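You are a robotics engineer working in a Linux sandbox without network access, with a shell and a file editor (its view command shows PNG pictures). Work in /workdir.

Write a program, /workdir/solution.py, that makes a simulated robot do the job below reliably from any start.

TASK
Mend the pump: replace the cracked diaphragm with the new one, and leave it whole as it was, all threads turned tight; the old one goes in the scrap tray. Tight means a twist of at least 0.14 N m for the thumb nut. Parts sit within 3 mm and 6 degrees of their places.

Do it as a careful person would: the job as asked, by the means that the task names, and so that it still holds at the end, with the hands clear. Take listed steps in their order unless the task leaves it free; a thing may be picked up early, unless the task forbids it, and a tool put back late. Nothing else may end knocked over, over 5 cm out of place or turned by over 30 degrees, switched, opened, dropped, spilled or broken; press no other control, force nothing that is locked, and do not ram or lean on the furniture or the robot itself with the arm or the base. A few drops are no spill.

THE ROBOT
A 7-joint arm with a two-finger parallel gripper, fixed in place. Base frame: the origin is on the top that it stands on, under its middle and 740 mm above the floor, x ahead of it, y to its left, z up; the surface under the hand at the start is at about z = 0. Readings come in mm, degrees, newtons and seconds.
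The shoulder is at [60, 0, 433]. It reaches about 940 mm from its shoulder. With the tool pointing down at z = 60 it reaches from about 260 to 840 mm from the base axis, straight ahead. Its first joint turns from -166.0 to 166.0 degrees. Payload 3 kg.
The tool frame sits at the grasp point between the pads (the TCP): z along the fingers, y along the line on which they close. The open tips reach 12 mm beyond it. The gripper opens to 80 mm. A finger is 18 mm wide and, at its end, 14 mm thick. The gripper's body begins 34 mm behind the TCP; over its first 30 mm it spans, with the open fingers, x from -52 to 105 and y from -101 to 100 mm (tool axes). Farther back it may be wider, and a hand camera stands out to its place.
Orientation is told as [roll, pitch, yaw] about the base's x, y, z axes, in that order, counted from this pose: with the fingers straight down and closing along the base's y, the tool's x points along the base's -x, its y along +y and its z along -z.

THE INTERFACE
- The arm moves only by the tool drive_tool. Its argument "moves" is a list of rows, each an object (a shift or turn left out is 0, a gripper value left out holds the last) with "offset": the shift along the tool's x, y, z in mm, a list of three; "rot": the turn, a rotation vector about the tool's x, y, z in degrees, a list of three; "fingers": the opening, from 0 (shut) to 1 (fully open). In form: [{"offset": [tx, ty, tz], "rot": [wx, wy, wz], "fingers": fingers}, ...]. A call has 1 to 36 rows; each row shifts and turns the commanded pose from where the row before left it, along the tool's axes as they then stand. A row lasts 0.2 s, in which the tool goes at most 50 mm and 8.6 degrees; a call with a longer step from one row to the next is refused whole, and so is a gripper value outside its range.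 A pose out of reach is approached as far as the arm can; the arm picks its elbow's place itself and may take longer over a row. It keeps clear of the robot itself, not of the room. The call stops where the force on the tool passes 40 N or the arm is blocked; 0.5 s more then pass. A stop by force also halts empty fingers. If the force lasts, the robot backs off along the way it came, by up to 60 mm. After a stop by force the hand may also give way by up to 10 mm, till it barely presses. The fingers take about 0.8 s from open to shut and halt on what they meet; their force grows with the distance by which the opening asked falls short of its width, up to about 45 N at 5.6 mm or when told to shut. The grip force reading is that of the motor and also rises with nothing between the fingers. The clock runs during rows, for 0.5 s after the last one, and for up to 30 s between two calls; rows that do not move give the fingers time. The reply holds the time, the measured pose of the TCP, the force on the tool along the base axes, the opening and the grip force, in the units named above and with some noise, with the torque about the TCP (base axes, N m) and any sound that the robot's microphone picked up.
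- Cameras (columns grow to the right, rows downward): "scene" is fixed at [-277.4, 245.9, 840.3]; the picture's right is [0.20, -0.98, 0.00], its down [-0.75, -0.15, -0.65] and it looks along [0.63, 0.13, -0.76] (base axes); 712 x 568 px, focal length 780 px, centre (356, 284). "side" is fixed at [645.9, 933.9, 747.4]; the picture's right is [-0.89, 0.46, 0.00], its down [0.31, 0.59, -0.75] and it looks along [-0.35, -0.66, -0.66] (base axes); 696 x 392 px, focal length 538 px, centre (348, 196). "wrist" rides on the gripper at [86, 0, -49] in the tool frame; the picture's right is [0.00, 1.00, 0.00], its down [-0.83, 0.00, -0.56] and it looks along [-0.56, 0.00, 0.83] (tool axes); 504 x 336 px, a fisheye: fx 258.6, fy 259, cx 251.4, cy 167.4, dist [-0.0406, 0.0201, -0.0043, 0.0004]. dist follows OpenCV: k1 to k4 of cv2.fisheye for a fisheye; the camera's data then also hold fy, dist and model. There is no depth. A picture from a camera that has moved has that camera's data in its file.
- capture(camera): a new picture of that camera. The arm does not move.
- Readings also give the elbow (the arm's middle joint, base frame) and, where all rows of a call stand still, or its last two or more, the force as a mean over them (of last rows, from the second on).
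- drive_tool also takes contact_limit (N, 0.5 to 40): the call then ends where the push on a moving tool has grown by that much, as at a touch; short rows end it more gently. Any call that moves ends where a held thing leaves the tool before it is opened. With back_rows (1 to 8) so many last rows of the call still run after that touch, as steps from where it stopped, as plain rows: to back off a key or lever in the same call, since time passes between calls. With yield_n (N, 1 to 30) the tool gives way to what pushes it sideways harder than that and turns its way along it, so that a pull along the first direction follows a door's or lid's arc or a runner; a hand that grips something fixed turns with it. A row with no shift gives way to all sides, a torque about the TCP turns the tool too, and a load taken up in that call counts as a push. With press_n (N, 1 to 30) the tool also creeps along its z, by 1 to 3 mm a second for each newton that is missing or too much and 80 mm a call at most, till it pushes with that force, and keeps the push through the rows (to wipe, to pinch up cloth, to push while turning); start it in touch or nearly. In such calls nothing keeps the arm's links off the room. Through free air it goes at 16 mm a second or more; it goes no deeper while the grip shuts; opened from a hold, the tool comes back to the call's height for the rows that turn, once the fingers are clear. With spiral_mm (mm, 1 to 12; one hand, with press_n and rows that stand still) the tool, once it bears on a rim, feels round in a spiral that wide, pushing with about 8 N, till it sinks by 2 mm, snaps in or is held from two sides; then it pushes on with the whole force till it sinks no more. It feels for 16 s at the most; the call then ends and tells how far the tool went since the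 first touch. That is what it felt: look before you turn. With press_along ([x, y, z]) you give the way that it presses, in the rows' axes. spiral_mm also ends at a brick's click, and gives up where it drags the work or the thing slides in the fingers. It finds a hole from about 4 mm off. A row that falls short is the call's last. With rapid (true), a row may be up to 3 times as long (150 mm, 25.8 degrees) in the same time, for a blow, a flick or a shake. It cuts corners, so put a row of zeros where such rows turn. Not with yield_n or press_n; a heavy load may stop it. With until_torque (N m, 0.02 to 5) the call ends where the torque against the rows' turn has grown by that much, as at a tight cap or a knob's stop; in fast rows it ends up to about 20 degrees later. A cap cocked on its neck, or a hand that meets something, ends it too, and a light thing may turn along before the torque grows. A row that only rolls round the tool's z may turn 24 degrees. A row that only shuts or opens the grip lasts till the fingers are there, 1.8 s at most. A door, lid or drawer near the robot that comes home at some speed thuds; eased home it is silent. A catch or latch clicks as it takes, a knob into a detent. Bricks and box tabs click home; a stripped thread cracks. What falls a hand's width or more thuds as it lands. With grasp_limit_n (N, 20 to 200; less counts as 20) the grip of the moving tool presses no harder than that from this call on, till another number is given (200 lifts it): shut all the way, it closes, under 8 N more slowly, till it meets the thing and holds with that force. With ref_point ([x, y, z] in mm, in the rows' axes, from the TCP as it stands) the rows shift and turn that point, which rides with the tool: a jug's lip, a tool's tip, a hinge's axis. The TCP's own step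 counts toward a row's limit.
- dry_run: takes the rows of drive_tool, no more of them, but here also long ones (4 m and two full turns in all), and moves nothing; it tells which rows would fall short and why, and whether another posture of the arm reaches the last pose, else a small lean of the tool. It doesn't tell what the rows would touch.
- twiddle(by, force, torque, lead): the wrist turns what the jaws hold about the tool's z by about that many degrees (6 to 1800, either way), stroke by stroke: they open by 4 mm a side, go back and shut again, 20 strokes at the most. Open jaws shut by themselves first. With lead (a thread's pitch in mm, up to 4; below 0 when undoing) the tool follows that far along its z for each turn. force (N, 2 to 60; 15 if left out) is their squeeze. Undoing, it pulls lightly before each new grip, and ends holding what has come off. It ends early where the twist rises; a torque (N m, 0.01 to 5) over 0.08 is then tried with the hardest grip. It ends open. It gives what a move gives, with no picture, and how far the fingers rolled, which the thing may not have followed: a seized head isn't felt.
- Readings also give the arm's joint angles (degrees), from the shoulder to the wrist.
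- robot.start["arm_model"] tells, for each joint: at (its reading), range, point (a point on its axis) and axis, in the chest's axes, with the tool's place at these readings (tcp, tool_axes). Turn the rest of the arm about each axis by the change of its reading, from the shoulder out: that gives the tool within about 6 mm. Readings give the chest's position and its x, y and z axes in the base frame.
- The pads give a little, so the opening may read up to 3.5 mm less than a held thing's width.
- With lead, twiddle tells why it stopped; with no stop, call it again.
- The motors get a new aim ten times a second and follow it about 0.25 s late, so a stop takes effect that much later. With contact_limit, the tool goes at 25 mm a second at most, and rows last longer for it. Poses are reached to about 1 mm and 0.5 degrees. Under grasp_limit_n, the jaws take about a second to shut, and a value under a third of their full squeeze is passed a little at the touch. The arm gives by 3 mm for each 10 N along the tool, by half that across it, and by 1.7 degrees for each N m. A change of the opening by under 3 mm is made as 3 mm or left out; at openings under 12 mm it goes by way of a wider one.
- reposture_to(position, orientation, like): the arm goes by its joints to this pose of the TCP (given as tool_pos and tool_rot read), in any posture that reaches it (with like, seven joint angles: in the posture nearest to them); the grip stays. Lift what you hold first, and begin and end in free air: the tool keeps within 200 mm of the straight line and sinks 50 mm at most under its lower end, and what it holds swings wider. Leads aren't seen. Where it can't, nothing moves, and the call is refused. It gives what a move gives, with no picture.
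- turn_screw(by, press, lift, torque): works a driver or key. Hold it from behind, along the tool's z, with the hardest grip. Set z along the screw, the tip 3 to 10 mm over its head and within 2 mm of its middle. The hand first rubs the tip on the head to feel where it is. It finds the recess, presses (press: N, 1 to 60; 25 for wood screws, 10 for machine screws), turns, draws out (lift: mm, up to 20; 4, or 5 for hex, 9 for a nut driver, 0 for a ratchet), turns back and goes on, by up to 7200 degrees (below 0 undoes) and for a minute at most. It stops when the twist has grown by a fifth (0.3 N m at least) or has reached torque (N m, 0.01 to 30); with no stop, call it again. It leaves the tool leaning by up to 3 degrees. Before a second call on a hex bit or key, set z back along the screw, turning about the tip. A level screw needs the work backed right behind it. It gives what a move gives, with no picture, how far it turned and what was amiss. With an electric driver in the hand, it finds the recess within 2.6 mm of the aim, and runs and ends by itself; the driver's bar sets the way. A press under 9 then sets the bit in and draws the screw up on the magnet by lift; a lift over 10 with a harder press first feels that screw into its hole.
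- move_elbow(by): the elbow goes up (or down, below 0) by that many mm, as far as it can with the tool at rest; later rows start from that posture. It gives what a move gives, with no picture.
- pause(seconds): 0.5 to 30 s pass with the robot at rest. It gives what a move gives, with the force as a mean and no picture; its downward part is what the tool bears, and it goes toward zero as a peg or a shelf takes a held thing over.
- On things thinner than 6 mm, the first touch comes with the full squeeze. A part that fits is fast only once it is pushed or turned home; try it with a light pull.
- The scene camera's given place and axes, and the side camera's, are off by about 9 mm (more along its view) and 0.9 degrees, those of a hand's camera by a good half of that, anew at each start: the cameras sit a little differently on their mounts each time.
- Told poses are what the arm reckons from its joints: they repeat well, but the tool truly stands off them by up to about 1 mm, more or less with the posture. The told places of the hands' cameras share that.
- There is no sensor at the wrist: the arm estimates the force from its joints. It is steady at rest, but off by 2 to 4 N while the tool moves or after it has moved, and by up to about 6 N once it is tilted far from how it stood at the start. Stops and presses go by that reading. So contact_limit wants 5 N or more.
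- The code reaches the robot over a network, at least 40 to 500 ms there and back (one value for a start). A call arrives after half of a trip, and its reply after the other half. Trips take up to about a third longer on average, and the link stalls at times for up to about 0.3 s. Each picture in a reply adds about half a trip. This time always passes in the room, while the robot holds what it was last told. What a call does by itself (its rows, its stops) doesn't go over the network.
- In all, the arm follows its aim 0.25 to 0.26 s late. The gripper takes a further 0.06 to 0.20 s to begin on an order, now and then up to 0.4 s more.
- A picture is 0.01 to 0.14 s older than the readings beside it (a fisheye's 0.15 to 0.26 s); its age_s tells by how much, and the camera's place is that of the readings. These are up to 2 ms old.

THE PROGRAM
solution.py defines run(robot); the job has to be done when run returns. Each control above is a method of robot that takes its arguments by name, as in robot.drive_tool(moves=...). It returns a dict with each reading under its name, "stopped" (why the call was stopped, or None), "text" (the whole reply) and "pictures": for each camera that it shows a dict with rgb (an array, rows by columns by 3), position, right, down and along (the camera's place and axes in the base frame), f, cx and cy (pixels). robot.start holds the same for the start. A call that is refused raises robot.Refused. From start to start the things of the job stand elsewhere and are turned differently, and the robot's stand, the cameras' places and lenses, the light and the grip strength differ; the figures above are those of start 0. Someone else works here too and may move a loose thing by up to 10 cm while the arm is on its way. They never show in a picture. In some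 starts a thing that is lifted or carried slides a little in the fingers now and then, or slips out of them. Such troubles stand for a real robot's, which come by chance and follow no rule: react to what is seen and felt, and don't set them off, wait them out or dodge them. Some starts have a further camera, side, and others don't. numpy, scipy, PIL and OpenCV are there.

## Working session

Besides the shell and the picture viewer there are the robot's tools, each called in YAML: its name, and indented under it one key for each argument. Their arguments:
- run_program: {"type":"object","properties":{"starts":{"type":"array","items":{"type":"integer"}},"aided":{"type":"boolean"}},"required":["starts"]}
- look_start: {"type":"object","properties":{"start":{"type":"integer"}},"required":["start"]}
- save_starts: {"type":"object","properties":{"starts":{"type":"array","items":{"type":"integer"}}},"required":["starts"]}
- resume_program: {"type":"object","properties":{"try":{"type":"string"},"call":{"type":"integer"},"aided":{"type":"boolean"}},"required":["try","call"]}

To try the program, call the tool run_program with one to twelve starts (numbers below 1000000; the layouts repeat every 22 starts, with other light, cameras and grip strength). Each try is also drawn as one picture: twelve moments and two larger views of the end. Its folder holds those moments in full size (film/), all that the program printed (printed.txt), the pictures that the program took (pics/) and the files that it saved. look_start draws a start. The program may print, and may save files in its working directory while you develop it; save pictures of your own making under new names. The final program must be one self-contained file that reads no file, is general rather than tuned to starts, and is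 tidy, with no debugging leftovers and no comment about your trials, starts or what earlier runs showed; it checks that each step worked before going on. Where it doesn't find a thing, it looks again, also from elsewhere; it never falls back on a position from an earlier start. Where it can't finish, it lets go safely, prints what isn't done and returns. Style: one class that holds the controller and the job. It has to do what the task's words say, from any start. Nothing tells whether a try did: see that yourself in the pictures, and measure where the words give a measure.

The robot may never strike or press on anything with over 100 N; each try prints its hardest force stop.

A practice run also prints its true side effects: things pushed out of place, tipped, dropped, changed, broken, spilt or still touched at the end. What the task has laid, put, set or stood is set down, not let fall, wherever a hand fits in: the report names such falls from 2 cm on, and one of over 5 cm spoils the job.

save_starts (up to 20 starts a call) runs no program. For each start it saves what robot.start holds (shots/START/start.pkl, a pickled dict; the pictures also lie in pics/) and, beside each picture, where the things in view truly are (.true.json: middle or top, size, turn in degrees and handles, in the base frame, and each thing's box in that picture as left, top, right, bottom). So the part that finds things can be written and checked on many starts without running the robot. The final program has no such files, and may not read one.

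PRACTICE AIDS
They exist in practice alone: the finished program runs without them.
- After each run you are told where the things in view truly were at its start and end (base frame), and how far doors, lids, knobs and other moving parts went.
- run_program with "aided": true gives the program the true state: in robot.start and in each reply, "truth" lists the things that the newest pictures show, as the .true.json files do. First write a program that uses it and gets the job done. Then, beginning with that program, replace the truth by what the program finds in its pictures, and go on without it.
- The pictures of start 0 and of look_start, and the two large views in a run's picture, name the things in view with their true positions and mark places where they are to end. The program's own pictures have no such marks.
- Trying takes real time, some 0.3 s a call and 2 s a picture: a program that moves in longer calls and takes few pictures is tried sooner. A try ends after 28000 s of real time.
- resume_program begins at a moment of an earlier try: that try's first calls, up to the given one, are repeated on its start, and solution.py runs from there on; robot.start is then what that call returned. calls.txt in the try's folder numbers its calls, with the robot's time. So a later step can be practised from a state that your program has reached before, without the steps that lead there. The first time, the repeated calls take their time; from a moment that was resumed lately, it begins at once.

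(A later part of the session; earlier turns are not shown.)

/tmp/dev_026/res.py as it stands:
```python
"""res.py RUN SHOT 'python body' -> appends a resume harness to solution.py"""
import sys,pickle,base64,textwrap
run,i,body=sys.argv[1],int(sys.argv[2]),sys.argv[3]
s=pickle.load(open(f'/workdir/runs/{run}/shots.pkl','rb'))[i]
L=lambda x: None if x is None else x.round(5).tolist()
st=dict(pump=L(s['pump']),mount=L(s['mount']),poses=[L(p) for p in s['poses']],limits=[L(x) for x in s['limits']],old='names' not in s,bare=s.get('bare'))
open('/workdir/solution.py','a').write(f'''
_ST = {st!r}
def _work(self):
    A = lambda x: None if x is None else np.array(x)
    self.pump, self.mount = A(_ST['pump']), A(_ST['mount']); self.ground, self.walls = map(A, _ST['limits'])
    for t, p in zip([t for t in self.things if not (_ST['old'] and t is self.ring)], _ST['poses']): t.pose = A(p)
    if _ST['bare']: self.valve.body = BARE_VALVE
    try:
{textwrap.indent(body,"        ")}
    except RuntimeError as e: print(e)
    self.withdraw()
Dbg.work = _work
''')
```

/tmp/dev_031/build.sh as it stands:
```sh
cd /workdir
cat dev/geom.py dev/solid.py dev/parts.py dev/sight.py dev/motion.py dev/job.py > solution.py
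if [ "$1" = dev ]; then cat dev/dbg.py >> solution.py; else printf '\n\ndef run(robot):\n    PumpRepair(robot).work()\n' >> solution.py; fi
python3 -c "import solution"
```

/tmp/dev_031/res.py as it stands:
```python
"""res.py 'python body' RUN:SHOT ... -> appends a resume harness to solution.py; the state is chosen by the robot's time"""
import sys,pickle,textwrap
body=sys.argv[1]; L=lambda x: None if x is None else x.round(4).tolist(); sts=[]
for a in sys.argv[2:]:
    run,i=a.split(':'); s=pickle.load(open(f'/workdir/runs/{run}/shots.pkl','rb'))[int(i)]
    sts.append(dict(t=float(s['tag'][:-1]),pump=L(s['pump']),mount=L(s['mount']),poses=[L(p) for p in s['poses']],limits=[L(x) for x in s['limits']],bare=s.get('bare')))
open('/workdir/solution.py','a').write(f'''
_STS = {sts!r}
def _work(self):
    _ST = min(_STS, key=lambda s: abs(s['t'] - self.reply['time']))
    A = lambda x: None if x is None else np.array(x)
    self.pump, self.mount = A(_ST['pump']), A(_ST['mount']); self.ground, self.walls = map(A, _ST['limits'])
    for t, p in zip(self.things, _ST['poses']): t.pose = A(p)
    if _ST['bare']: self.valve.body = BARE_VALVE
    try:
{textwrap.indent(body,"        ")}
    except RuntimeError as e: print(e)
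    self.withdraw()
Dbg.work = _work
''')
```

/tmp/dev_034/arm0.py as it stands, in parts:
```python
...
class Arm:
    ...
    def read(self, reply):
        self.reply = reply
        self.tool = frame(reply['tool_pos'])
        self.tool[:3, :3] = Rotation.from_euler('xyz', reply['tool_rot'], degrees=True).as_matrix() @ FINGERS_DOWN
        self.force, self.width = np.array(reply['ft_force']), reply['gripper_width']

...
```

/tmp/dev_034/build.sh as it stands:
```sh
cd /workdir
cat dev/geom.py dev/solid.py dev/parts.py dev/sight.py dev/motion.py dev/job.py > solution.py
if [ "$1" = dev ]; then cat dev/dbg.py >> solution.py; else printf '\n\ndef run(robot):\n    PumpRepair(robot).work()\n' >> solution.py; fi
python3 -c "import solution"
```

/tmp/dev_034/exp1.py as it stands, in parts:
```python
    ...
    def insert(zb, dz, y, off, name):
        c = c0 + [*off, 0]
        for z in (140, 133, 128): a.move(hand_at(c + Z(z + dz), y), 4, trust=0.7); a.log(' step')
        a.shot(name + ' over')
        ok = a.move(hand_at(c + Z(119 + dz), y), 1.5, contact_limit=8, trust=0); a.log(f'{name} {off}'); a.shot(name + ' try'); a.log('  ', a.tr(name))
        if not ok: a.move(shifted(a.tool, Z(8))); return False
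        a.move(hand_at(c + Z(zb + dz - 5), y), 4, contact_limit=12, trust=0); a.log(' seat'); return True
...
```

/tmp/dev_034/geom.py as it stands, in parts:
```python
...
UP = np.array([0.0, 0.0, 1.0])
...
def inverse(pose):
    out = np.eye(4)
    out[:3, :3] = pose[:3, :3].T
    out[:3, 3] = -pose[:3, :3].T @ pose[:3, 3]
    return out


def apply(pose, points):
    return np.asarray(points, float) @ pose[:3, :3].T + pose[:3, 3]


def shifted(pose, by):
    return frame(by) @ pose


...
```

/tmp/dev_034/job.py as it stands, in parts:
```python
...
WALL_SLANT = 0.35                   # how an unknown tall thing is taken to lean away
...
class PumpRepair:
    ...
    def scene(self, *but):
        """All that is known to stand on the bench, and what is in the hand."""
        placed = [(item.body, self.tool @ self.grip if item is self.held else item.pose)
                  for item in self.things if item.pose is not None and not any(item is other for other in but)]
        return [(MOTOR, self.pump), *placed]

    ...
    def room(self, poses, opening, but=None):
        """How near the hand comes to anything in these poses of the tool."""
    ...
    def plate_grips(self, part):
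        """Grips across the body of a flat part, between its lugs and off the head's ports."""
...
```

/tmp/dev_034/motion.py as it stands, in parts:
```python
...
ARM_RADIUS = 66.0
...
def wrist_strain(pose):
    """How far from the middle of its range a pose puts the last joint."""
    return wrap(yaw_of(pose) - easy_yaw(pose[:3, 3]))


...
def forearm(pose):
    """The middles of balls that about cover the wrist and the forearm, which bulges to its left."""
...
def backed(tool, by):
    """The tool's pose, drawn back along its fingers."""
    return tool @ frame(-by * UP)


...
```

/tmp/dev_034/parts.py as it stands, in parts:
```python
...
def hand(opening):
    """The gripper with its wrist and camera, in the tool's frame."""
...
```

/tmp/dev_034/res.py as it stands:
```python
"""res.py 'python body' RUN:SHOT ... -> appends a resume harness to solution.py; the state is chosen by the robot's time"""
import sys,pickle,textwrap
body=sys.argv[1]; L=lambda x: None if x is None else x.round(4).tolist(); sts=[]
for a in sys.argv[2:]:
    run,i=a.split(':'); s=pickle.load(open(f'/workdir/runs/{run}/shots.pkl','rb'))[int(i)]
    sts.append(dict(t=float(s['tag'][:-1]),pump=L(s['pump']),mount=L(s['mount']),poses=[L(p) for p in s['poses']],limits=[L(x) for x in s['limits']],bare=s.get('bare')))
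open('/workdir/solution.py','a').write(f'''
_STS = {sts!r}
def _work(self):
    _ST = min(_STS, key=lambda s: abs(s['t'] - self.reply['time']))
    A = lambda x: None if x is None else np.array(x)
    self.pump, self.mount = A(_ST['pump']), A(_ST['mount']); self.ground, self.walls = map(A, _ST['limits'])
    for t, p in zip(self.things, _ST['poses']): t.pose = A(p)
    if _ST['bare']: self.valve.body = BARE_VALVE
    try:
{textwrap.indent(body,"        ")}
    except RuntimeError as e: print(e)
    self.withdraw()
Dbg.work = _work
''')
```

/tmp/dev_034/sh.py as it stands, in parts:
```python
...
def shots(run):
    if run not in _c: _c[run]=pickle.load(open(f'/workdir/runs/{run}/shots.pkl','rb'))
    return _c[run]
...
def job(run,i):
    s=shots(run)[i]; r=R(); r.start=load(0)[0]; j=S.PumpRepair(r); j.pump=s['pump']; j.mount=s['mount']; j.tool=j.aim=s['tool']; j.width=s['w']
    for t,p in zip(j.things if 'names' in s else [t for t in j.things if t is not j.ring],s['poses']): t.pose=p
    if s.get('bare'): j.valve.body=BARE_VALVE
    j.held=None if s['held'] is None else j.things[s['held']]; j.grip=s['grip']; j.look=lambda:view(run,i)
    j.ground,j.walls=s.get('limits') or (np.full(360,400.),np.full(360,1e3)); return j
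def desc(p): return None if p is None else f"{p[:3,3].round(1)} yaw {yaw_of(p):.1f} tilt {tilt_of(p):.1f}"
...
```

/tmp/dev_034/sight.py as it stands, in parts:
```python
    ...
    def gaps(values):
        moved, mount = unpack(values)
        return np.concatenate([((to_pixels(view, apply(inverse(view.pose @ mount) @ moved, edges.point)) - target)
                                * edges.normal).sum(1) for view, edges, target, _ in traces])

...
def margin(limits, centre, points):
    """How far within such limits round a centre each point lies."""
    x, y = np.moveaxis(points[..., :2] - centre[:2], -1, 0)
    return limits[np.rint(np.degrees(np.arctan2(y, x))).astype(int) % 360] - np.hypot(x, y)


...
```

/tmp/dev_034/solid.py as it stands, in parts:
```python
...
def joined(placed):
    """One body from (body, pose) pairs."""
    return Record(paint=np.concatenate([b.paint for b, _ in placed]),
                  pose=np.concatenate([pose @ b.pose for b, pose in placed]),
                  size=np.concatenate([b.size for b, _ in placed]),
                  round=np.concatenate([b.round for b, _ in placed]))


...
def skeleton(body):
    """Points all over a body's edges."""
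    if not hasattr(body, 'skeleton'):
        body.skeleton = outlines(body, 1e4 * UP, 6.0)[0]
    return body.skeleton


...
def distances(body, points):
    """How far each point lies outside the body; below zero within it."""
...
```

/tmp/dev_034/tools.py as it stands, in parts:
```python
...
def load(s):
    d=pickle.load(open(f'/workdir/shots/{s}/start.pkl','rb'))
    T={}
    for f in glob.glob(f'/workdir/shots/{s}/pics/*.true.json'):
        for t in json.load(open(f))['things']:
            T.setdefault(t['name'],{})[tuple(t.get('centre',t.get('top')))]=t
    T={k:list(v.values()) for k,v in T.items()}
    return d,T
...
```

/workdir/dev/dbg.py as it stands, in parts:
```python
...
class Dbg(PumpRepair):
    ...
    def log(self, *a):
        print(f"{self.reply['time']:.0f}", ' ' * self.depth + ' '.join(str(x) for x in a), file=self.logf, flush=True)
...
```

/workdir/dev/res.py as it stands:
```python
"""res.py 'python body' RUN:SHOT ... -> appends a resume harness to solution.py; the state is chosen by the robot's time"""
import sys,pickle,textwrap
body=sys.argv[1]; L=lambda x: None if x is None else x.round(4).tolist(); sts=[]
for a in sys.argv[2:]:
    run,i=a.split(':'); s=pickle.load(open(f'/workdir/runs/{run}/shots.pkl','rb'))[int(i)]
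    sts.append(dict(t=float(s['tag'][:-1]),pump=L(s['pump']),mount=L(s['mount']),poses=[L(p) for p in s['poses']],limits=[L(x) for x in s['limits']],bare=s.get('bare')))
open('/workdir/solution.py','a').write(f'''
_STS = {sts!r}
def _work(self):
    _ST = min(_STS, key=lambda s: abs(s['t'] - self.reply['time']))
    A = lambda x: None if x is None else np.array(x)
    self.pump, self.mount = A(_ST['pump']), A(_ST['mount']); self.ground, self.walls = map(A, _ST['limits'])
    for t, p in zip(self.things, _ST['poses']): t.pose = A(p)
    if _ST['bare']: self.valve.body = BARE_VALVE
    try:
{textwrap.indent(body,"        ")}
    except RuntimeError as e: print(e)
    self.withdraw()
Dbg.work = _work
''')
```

```bash
cd /workdir && cat > /tmp/t50.py <<'EOF'
import sys; sys.path.insert(0,'/workdir/dev')
from sh import *
run='034_start89'
j=job(run,37); part=j.old; print(desc(part.pose),desc(j.leaflet.pose),desc(j.pump))
def why(tool,opening,but):
    self=j
    body, centre, placed = hand(round(opening)), self.pump[:3, 3], self.scene(but, self.held)
    things, marks = joined(placed), np.concatenate([apply(pose, skeleton(other)) for other, pose in placed])
    points = skeleton(body); tips = points[:, 2] > -1
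    at, arm = apply(tool, points), forearm(tool)
    return np.array([(at[:, 2] + 3 * tips).min(), distances(things, at[tips] + 3 * UP).min(),
                        distances(body, apply(inverse(tool), marks)).min(), self.gaps(self.leaflet, at).min() - 4,
                        min(distances(things, arm).min(), arm[:, 2].min()) - ARM_RADIUS,
                        (margin(self.walls, centre, at) + WALL_SLANT * at[:, 2]).min(),
                        (margin(self.walls, centre, arm) + WALL_SLANT * arm[:, 2]).min() - ARM_RADIUS])
for tool,op,cost in j.plate_grips(part):
    w=np.min([why(backed(tool,b),op,part) for b in (0,12,26,45)],0)
    print(desc(tool),round(wrist_strain(tool)),w.round())
EOF
python3 /tmp/t50.py
```

```text
[299.5 514.4   0. ] yaw -250.1 tilt 0.0 None [237.7 399.9   0. ] yaw 44.8 tilt 0.0
[299.5 514.4  14.2] yaw -220.1 tilt 180.0 30 [  5.   5.  -3. 996.  33.   0.  33.]
[299.5 514.4  15.8] yaw -220.1 tilt 170.0 30 [  5.   5.  -2. 996.  29. -10.  26.]
[299.5 514.4  15.8] yaw -220.1 tilt 170.0 30 [  5.   5.  -5. 996.  33.  11.  33.]
[299.5 514.4  17.3] yaw -220.1 tilt 160.0 30 [  6.   5.   0. 996.  27. -39. -26.]
[299.5 514.4  17.3] yaw -220.1 tilt 160.0 30 [  6.   5. -12. 996.  37.  33.  69.]
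[299.5 514.4  18.7] yaw -220.1 tilt 150.0 30 [  7.   5.   1. 996.  22. -85. -82.]
[299.5 514.4  14.2] yaw -160.1 tilt 180.0 90 [  5.  26.  18. 996.  33. -63.  33.]
[299.5 514.4  15.8] yaw -160.1 tilt 170.0 90 [  5.  24.   3. 996.  14. -63.  55.]
[299.5 514.4  15.8] yaw -160.1 tilt 170.0 90 [  5.  24.   2. 996.  44. -65.  33.]
[299.5 514.4  17.3] yaw -160.1 tilt 160.0 90 [  6.  23. -14. 996.   7. -64.  33.]
[299.5 514.4  17.3] yaw -160.1 tilt 160.0 90 [  6.  23.  -4. 996.  50. -60.  48.]
[299.5 514.4  18.7] yaw -160.1 tilt 150.0 90 [  7.  23. -17. 996.  15. -69.  19.]
[299.5 514.4  14.2] yaw -100.1 tilt 180.0 150 [  5.  19.  20. 996.  33. -47.  33.]
[299.5 514.4  15.8] yaw -100.1 tilt 170.0 150 [  5.  19.  16. 996.  18. -39.  32.]
[299.5 514.4  15.8] yaw -100.1 tilt 170.0 150 [  5.  18.   3. 996.  44. -54.  15.]
[299.5 514.4  17.3] yaw -100.1 tilt 160.0 150 [  6.  19.   8. 996.  19. -30.  -8.]
[299.5 514.4  17.3] yaw -100.1 tilt 160.0 150 [  6.  17.  -2. 996.  49. -59. -10.]
[299.5 514.4  18.7] yaw -100.1 tilt 150.0 150 [  7.  19.  -9. 996.  31. -23. 105.]
[299.5 514.4  14.2] yaw -40.1 tilt 180.0 -150 [  5.   5.  -3. 996.  33. -57.  33.]
[299.5 514.4  15.8] yaw -40.1 tilt 170.0 -150 [  5.   5.  -5. 996.  33. -44.  33.]
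[299.5 514.4  15.8] yaw -40.1 tilt 170.0 -150 [  5.   5.  -2. 996.  29. -68.  26.]
[299.5 514.4  17.3] yaw -40.1 tilt 160.0 -150 [  6.   5. -12. 996.  37. -27.  69.]
[299.5 514.4  17.3] yaw -40.1 tilt 160.0 -150 [  6.   5.   0. 996.  27. -84. -26.]
[299.5 514.4  18.7] yaw -40.1 tilt 150.0 -150 [  7.   6. -15. 996.  39. -10. 855.]
[299.5 514.4  14.2] yaw 19.9 tilt 180.0 -90 [  5.  26.  18. 996.  33. -63.  33.]
[299.5 514.4  15.8] yaw 19.9 tilt 170.0 -90 [  5.  24.  18. 996.  44. -65.  33.]
[299.5 514.4  15.8] yaw 19.9 tilt 170.0 -90 [  5.  24.   3. 996.  14. -63.  55.]
[299.5 514.4  17.3] yaw 19.9 tilt 160.0 -90 [  6.  23.  15. 996.  50. -60.  48.]
[299.5 514.4  17.3] yaw 19.9 tilt 160.0 -90 [  6.  23. -14. 996.   7. -64.  33.]
[299.5 514.4  18.7] yaw 19.9 tilt 150.0 -90 [  7.  23.  15. 996.  49. -60. 773.]
[299.5 514.4  14.2] yaw 79.9 tilt 180.0 -30 [  5.  19.  -7. 996.  33. -47.  33.]
[299.5 514.4  15.8] yaw 79.9 tilt 170.0 -30 [  5.  18.   2. 996.  44. -54.  15.]
[299.5 514.4  15.8] yaw 79.9 tilt 170.0 -30 [  5.  19. -12. 996.  18. -39.  32.]
[299.5 514.4  17.3] yaw 79.9 tilt 160.0 -30 [  6.  17.   9. 996.  49. -59. -10.]
[299.5 514.4  17.3] yaw 79.9 tilt 160.0 -30 [  6.  19. -13. 996.  19. -30.  -8.]
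[299.5 514.4  18.7] yaw 79.9 tilt 150.0 -30 [  7.  16.  11. 996.  68. -77. -39.]
```

```bash
cd /workdir && cat > /tmp/t51.py <<'EOF'
import sys,glob,os,re,pickle,numpy as np
for r in sorted(glob.glob('runs/034_*')+glob.glob('runs/032_*')+glob.glob('runs/026_*')):
    S_=pickle.load(open(r+'/shots.pkl','rb')); L=open(r+'/log.txt').read()
    leaf=S_[-1]['poses'][-1] is not None
    out=[]
    for m in re.finditer(r'^(\d+) tighten (\d+)\n((?:.*!.*\n)*)',L,re.M):
        st=re.findall(r'^(\d+) .*row (\d+): the torque',m[3],re.M)
        out.append(' '.join(f'{int(t)-int(m[1])}s/r{k}' for t,k in st))
    z=[(t['name'][:5],[t[k] for k in t if 'middle' in k][0][2]) for t in (S_[-1]['truth'] or []) if 'nut' in t['name'] or 'head' in t['name']]
    print(os.path.basename(r),'leaf' if leaf else 'NOLEAF',' | '.join(out),[b for a,b in z])
print(S_[-1]['truth'][0])
EOF
python3 /tmp/t51.py
```

```text
Traceback (most recent call last):
  File "/tmp/t51.py", line 9, in <module>
    z=[(t['name'][:5],[t[k] for k in t if 'middle' in k][0][2]) for t in (S_[-1]['truth'] or []) if 'nut' in t['name'] or 'head' in t['name']]
                      ~~~~~~~~~~~~~~~~~~~~~~~~~~~~~~~~~~^^^
IndexError: list index out of range
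```

View /workdir/runs/034_start98/film.png

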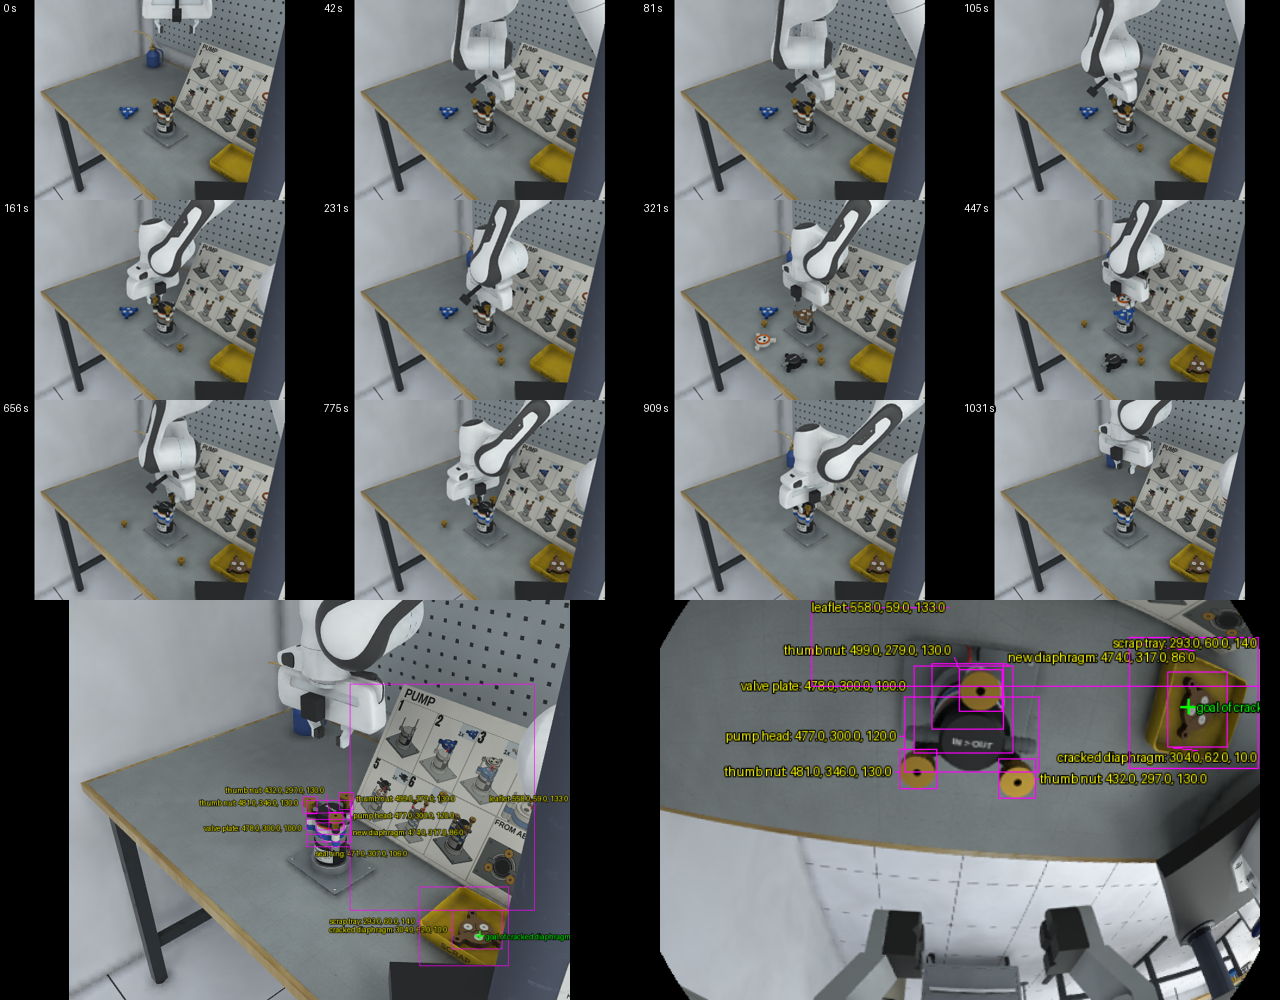

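```bash
cd /workdir && sed -i "s/\[t\[k\] for k in t if 'middle' in k\]\[0\]\[2\]/round([t[k] for k in t if 'middle' in k or 'centre' in k][0][2],2)/" /tmp/t51.py && python3 /tmp/t51.py; cat > /tmp/t52.py <<'EOF'
import sys; sys.path.insert(0,'/workdir/dev')
from sh import *
run='034_start98'
j=job(run,95); tool=j.tool; print(desc(tool), tool[:3,:3], desc(j.pump), j.room([tool,shifted(tool,-11*UP),shifted(tool,-32*UP)],34))
P=joined(j.scene(j.held)); marks=np.concatenate([apply(p,skeleton(b)) for b,p in j.scene(j.held)])
t=shifted(tool,(47-tool[2,3])*UP); q=apply(inverse(t),marks); d=distances(hand(24),q); k=np.argsort(d)[:3]; print(d[k],q[k],marks[k])
top=marks[(marks[:,2]>125)&(np.linalg.norm(marks[:,:2]-j.pump[:2,3],axis=1)<70)]; qq=apply(inverse(t),top); print(qq.min(0),qq.max(0)); print(forearm(t))
EOF
python3 /tmp/t52.py
```

```text
026_start12 NOLEAF 22s/r15 28s/r3 | 18s/r3 23s/r3 | 22s/r13 28s/r2 [120.0, 130.0, 130.0, 130.0]
026_start15 leaf 20s/r17 26s/r2 | 17s/r3 21s/r3 | 19s/r10 24s/r3 [120.0, 130.0, 130.0, 130.0]
026_start17 leaf 20s/r14 25s/r3 | 20s/r6 26s/r6 | 19s/r11 24s/r2 [120.0, 130.0, 130.0, 130.0]
026_start19 leaf 21s/r19 28s/r3 | 9s/r7 21s/r22 | 17s/r19 24s/r5 [120.0, 130.0, 130.0, 130.0]
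026_start21 leaf 21s/r16 27s/r2 | 21s/r7 26s/r3 | 20s/r8 26s/r3 [120.0, 130.0, 130.0, 130.0]
026_start25 leaf 19s/r18 25s/r2 | 20s/r4 24s/r2 | 17s/r3 21s/r3 [120.0, 130.0, 130.0, 130.0]
026_start27 leaf 7s/r3 28s/r13 34s/r3 | 20s/r8 25s/r3 | 20s/r3 26s/r9 [120.0, 130.0, 130.0, 130.0]
026_start28 leaf 10s/r4 29s/r16 35s/r2 | 21s/r5 27s/r3 | 15s/r22 22s/r3 [120.0, 130.0, 130.0, 130.0]
026_start31 leaf 23s/r16 29s/r2 | 20s/r8 25s/r2 | 18s/r10 23s/r2 [120.0, 130.0, 130.0, 130.0]
026_start32 NOLEAF 19s/r16 24s/r3 | 11s/r21 17s/r3 | 17s/r3 23s/r7 [120.0, 130.0, 130.0, 130.0]
026_start40 leaf 21s/r14 27s/r4 | 19s/r2 25s/r8 | 20s/r9 26s/r2 [120.0, 130.0, 130.0, 130.0]
032_start66 leaf 23s/r17 31s/r2 | 21s/r3 30s/r7 | 10s/r4 29s/r4 36s/r3 [120.0, 130.0, 130.0, 130.0]
032_start67 leaf 26s/r16 33s/r2 | 24s/r9 30s/r2 | 10s/r11 20s/r22 [120.0, 130.0, 130.0, 130.0]
032_start68 leaf 20s/r17 26s/r2 | 8s/r7 18s/r15 | 25s/r7 31s/r4 [120.0, 130.0, 130.0, 130.0]
032_start70 leaf 26s/r17 33s/r3 | 21s/r11 27s/r3 | 14s/r22 21s/r2 [120.0, 130.0, 130.0, 130.0]
032_start73 leaf  [121.0, 13.0, 12.0, 131.0]
032_start74 leaf 19s/r7 25s/r6 | 21s/r8 26s/r3 | 20s/r10 25s/r3 [120.0, 130.0, 130.0, 130.0]
032_start77 leaf 23s/r16 30s/r3 | 22s/r3 27s/r2 | 22s/r6 29s/r4 [120.0, 130.0, 130.0, 130.0]
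032_start79 leaf 19s/r15 25s/r2 | 17s/r3 22s/r3 | 19s/r7 24s/r2 [120.0, 130.0, 130.0, 130.0]
032_start80 leaf 23s/r17 28s/r3 | 20s/r4 25s/r3 | 19s/r10 24s/r2 [120.0, 130.0, 130.0, 130.0]
032_start82 leaf 9s/r10 26s/r7 31s/r3 | 10s/r13 20s/r14 | 20s/r3 25s/r3 [120.0, 130.0, 130.0, 130.0]
032_start86 leaf 18s/r6 25s/r14 | 11s/r7 21s/r19 | 21s/r3 25s/r3 [120.0, 130.0, 130.0, 130.0]
034_start83 leaf  [12.0, 13.0, 13.0, 13.0]
034_start84 leaf 22s/r12 28s/r5 | 24s/r10 29s/r2 | 9s/r5 28s/r7 33s/r2 [120.0, 130.0, 130.0, 130.0]
034_start85 leaf  [12.0, 13.0, 13.0, 13.0]
034_start88 leaf 22s/r17 29s/r3 | 19s/r3 25s/r3 | 22s/r8 29s/r3 [120.0, 130.0, 130.0, 130.0]
034_start89 NOLEAF  [12.0, 13.0, 13.0, 13.0]
034_start91 leaf 20s/r17 26s/r3 | 7s/r3 12s/r4 | 19s/r6 24s/r3 [120.0, 130.0, 131.0, 130.0]
034_start93 leaf 30s/r16 35s/r2 | 17s/r3 22s/r5 | 18s/r9 23s/r2 [120.0, 130.0, 130.0, 130.0]
034_start94 leaf 26s/r14 33s/r3 | 23s/r10 30s/r3 | 21s/r7 27s/r4 [120.0, 130.0, 130.0, 130.0]
034_start95 leaf 21s/r16 28s/r3 | 7s/r5 15s/r8 | 21s/r6 26s/r7 [120.0, 130.0, 130.0, 130.0]
034_start97 leaf 20s/r16 26s/r3 | 6s/r3 14s/r14 | 10s/r3 20s/r17 [120.0, 130.0, 130.0, 130.0]
034_start98 leaf 20s/r17 26s/r3 | 20s/r6 25s/r3 | 18s/r8 23s/r3 [120.0, 130.0, 130.0, 130.0]
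034_start99 leaf 19s/r9 26s/r8 | 22s/r13 27s/r3 | 19s/r9 24s/r3 [120.0, 130.0, 130.0, 130.0]
{'name': 'new diaphragm', 'centre': [461.0, 305.0, 86.0], 'size': [84.0, 76.0, 12.0], 'yaw': 105.0, 'tilt': 0, 'foot_top_z': [80.0, 92.0]}
[562.4 448.1  58.6] yaw 86.6 tilt 150.7 [[-0.05 -1.    0.03]
 [-0.87  0.06  0.49]
 [-0.49 -0.01 -0.87]] [470.4 308.1   0. ] yaw -135.1 tilt 0.0 1.5575123713044832
[ 9.07  9.98 10.31] [[  55.07   54.46 -124.7 ]
 [  54.88   55.98 -122.3 ]
 [  56.31   52.41 -126.23]] [[501.08 342.49 128.46]
 [499.65 343.92 126.45]
 [503.02 340.54 129.2 ]]
[  34.3    41.03 -174.88] [ 120.14  117.2  -122.3 ]
[[554.34 333.37 251.93]
 [470.06 366.26 238.36]
 [487.61 425.09 271.99]
 [436.83 379.68 346.72]
 [381.05 317.45 411.84]]
```

```bash
cd /workdir; sh dev/build.sh dev && grep -n " 70[2-6]\.[0-9] s" runs/034_start91/calls.txt; python3 dev/res.py '
for lug in LUGS:
    start = self.over_stud(lug, STROKE / 2); self.straddle(start)
    for stroke in range(3):
        self.fingers(0); T = [self.reply["wrist_torque"][2]]
        for k in range(11):
            self.drive([{"rot": [0, 0, 12]}] * 2 + [{}] * 2, trust=0.0); T.append(self.reply["wrist_torque"][2])
        self.drive([{}] * 3, trust=0.0); a = self.reply["wrist_torque"][2]
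        self.fingers(34); b = self.reply["wrist_torque"][2]
        self.drive([{}] * 3, trust=0.0)
        self.log(lug, T, "held", a, "open", b, self.reply["wrist_torque"][2])
        self.regrip(start)
self.log(self.reply["text"]); self.look()
' 034_start91:72
```

```text
346:346 702.5 s drive_tool
347:347 703.5 s drive_tool
348:348 704.3 s drive_tool
349:349 706.0 s drive_tool
```

resume_program:
  try: "034_start91"
  call: 348
  aided: true

```text
start 91: the program ran to its end; ended at 941 s after 166 calls; force stops 0; side effects: none; picture: runs/035_start91/film.png
truly, at the start (base frame, mm): new diaphragm middle [366.0, 209.0, 6.0], turned 28.0 degrees; valve plate middle [477.0, 301.0, 100.0], turned -135.0 degrees; seal ring middle [470.0, 308.0, 107.0], turned -135.0 degrees; pump head middle [477.0, 301.0, 121.0], turned -135.0 degrees; thumb nut middle [499.0, 279.0, 131.0], turned -135.0 degrees; thumb nut middle [481.0, 346.0, 131.0], turned -135.0 degrees; thumb nut middle [432.0, 297.0, 131.0], turned -135.0 degrees; cracked diaphragm middle [477.0, 301.0, 86.0], turned -135.0 degrees; scrap top [293.0, 60.0, 4.0], turned -132.0 degrees; leaflet middle [704.0, 138.0, 133.0], turned -143.0 degrees
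truly, at the end (base frame, mm): new diaphragm middle [462.0, 306.0, 86.0], turned 105.0 degrees; valve plate middle [478.0, 301.0, 100.0], turned -135.0 degrees; seal ring middle [471.0, 308.0, 106.0], turned -135.0 degrees; pump head middle [477.0, 301.0, 120.0], turned -134.0 degrees; thumb nut middle [499.0, 279.0, 130.0], turned 2.0 degrees; thumb nut middle [481.0, 346.0, 130.0], turned -141.0 degrees; thumb nut middle [432.0, 297.0, 130.0], turned -133.0 degrees; cracked diaphragm middle [315.0, 65.0, 10.0], turned 151.0 degrees; scrap top [293.0, 60.0, 4.0], turned -132.0 degrees; leaflet middle [704.0, 138.0, 133.0], turned -143.0 degrees; scrap tray middle [293.0, 60.0, 14.0], turned -132.0 degrees
```

```bash
cd /workdir && cat runs/035_start91/log.txt | cut -c1-600
```

```text
729 90.0 [0.15, 0.02, -0.05, 0.1, 0.0, 0.04, 0.17, 0.02, 0.04, -0.1, 0.06, 0.03] held 0.03 open 0.04 0.05
753 90.0 [0.13, -0.05, 0.03, 0.1, 0.05, -0.02, 0.07, 0.14, 0.05, 0.41, 0.23, -0.02] held -0.02 open 0.07 0.07
778 90.0 [-0.02, 0.01, 0.12, 0.34, 0.32, 0.13, 0.25, 0.23, 0.39, -0.01, 0.11, 0.2] held 0.19 open 0.08 0.07
806 210.0 [0.1, 0.13, 0.09, 0.17, 0.11, 0.15, 0.2, 0.11, 0.17, 0.25, 0.17, 0.18] held 0.14 open 0.08 0.07
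831 210.0 [0.0, 0.3, 0.35, 0.29, 0.17, 0.18, 0.27, 0.43, 0.25, -0.07, 0.28, 0.14] held 0.15 open -0.12 -0.13
855 210.0 [0.09, 0.35, 0.38, 0.04, 0.17, 0.12, 0.35, 0.4, -0.03, -0.11, 0.22, 0.17] held 0.15 open -0.11 -0.11
883 330.0 [0.08, -0.03, 0.07, 0.03, 0.05, 0.14, 0.02, 0.07, 0.02, 0.05, 0.06, 0.1] held 0.09 open 0.0 0.01
907 330.0 [0.01, 0.14, 0.05, 0.42, 0.35, 0.17, 0.2, 0.4, 0.27, 0.28, -0.05, 0.26] held 0.21 open 0.08 0.09
933 330.0 [0.04, 0.01, 0.23, 0.34, 0.48, 0.15, 0.13, 0.08, 0.33, 0.37, 0.19, 0.11] held 0.09 open 0.11 0.11
937 time: 937.3
tool_pos: [433.1, 297.0, 147.6]
tool_rot: [-0.3, -0.1, -144.8]
ft_force: [0.6, 0.1, -1.3]
wrist_torque: [0.12, 0.13, 0.0]
gripper_width: 34.0
grip_force: 0.2
joint angles: [-19.0, 36.9, 50.2, 135.8, -58.0, 32.6, -136.8]
elbow: [299.9, -14.9, 654.2]
joints allow a turn about the tool's z of: [340.0, -80.0]
chest position: [-0.1, -0.0, 433.1]
chest axes: [[1.0, 0.0, 0.0], [0.0, 1.0, 0.0], [0.0, 0.0, 1.0]]
937 withdraw
```

```bash
cd /workdir && sh dev/build.sh dev && python3 dev/res.py '
def ny(lug):
    at = apply(self.pump, polar(STUD_CIRCLE, lug)); tr = self.robot.capture(camera="wrist")["truth"]
    return [int(t["yaw"]) for t in tr if "nut" in t["name"] and math.dist(t["centre"][:2], at[:2]) < 8][0]
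for lug in (330.0, 90.0):
    start = self.over_stud(lug, STROKE / 2); self.straddle(start)
    self.strokes(lug, 1, 1)
    for stroke in range(4):
        self.fingers(0); T = [self.reply["wrist_torque"][2]]; Y = [ny(lug)]; W = [self.width]
        for k in range(11):
            self.drive([{"rot": [0, 0, 12]}] * 2 + [{}] * 2, trust=0.0); T.append(self.reply["wrist_torque"][2]); Y.append(ny(lug)); W.append(self.width)
        self.log(lug, T, "\n   ", Y, "\n   ", W, self.reply["grip_force"])
        self.regrip(start)
' 034_start91:72
```

```text
(no output)
```

resume_program:
  try: "034_start91"
  call: 348
  aided: true

```text
start 91: the program ran to its end; ended at 917 s after 221 calls; force stops 0; side effects: none; picture: runs/036_start91/film.png
truly, at the start (base frame, mm): new diaphragm middle [366.0, 209.0, 6.0], turned 28.0 degrees; valve plate middle [477.0, 301.0, 100.0], turned -135.0 degrees; seal ring middle [470.0, 308.0, 107.0], turned -135.0 degrees; pump head middle [477.0, 301.0, 121.0], turned -135.0 degrees; thumb nut middle [499.0, 279.0, 131.0], turned -135.0 degrees; thumb nut middle [481.0, 346.0, 131.0], turned -135.0 degrees; thumb nut middle [432.0, 297.0, 131.0], turned -135.0 degrees; cracked diaphragm middle [477.0, 301.0, 86.0], turned -135.0 degrees; scrap top [293.0, 60.0, 4.0], turned -132.0 degrees; leaflet middle [704.0, 138.0, 133.0], turned -143.0 degrees
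truly, at the end (base frame, mm): new diaphragm middle [462.0, 306.0, 86.0], turned 105.0 degrees; valve plate middle [478.0, 301.0, 100.0], turned -135.0 degrees; seal ring middle [471.0, 308.0, 107.0], turned -135.0 degrees; pump head middle [478.0, 301.0, 121.0], turned -134.0 degrees; thumb nut middle [498.0, 279.0, 130.0], turned -132.0 degrees; thumb nut middle [481.0, 346.0, 131.0], turned 124.0 degrees; thumb nut middle [432.0, 297.0, 130.0], turned -10.0 degrees; cracked diaphragm middle [315.0, 65.0, 10.0], turned 151.0 degrees; scrap top [293.0, 60.0, 4.0], turned -132.0 degrees; leaflet middle [704.0, 138.0, 133.0], turned -143.0 degrees; scrap tray middle [293.0, 60.0, 14.0], turned -132.0 degrees
```

```bash
cd /workdir && cat runs/036_start91/log.txt | cut -c1-600
```

```text
734 330.0 [0.0, 0.08, 0.08, 0.02, 0.04, -0.02, 0.06, 0.11, 0.25, 0.22, 0.06, 0.25] 
    [-138, -162, 173, 150, 125, 101, 78, 58, 38, 17, 9, 8] 
    [23.9, 23.9, 23.9, 23.9, 23.9, 23.9, 23.9, 23.7, 23.7, 23.7, 24.1, 24.1] 34.8
757 330.0 [0.02, 0.19, 0.18, 0.03, 0.2, 0.28, 0.29, 0.07, -0.01, 0.15, 0.07, 0.16] 
    [8, 7, 7, 6, 6, 6, 5, 4, 4, 4, 3, 3] 
    [24.1, 24.1, 23.7, 23.7, 23.9, 24.1, 23.9, 23.7, 23.7, 24.1, 24.1, 23.8] 34.8
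781 330.0 [0.1, 0.33, 0.12, 0.14, 0.31, 0.22, 0.39, 0.12, 0.08, 0.03, 0.4, 0.28] 
    [3, 2, 2, 1, 1, 1, 0, 0, 0, -1, -1, -2] 
    [24.1, 23.8, 23.7, 23.8, 24.1, 23.9, 23.7, 23.7, 23.9, 24.1, 23.9, 23.7] 35.3
804 330.0 [0.07, 0.32, 0.02, 0.17, 0.15, 0.25, 0.28, 0.05, 0.17, 0.24, 0.29, 0.0] 
    [-2, -2, -2, -2, -3, -3, -4, -4, -4, -5, -5, -5] 
    [23.9, 23.7, 23.7, 24.1, 24.1, 23.8, 23.7, 23.8, 24.1, 23.9, 23.7, 23.7] 35.0
838 90.0 [0.06, -0.06, 0.17, 0.22, 0.19, 0.23, 0.13, -0.04, 0.11, 0.32, 0.42, 0.06] 
    [-128, -132, -132, -132, -132, -132, -132, -132, -132, -132, -132, -132] 
    [23.9, 23.7, 23.9, 24.1, 23.9, 23.7, 23.7, 23.9, 24.1, 23.9, 23.7, 23.7] 35.3
862 90.0 [-0.05, 0.28, 0.03, 0.07, 0.37, 0.36, 0.13, 0.06, 0.13, 0.24, 0.25, 0.13] 
    [-132, -132, -132, -132, -132, -132, -132, -132, -132, -132, -132, -132] 
    [23.7, 23.7, 23.9, 24.1, 23.9, 23.7, 23.7, 23.9, 24.1, 23.9, 23.7, 23.7] 35.2
885 90.0 [0.06, 0.0, 0.02, 0.25, 0.24, 0.27, 0.15, 0.1, 0.18, 0.09, 0.39, 0.07] 
    [-132, -132, -132, -132, -132, -132, -132, -132, -132, -132, -132, -132] 
    [23.5, 23.4, 23.7, 23.9, 23.8, 23.4, 23.4, 23.7, 23.9, 23.8, 23.4, 23.4] 34.5
908 90.0 [0.06, 0.01, 0.11, 0.19, 0.22, 0.34, 0.16, 0.05, 0.17, 0.3, 0.31, 0.17] 
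    [-132, -132, -132, -132, -132, -132, -132, -132, -132, -132, -132, -132] 
    [23.7, 23.7, 23.9, 24.1, 23.9, 23.7, 23.7, 23.9, 24.1, 23.9, 23.7, 23.7] 35.0
914 withdraw
```

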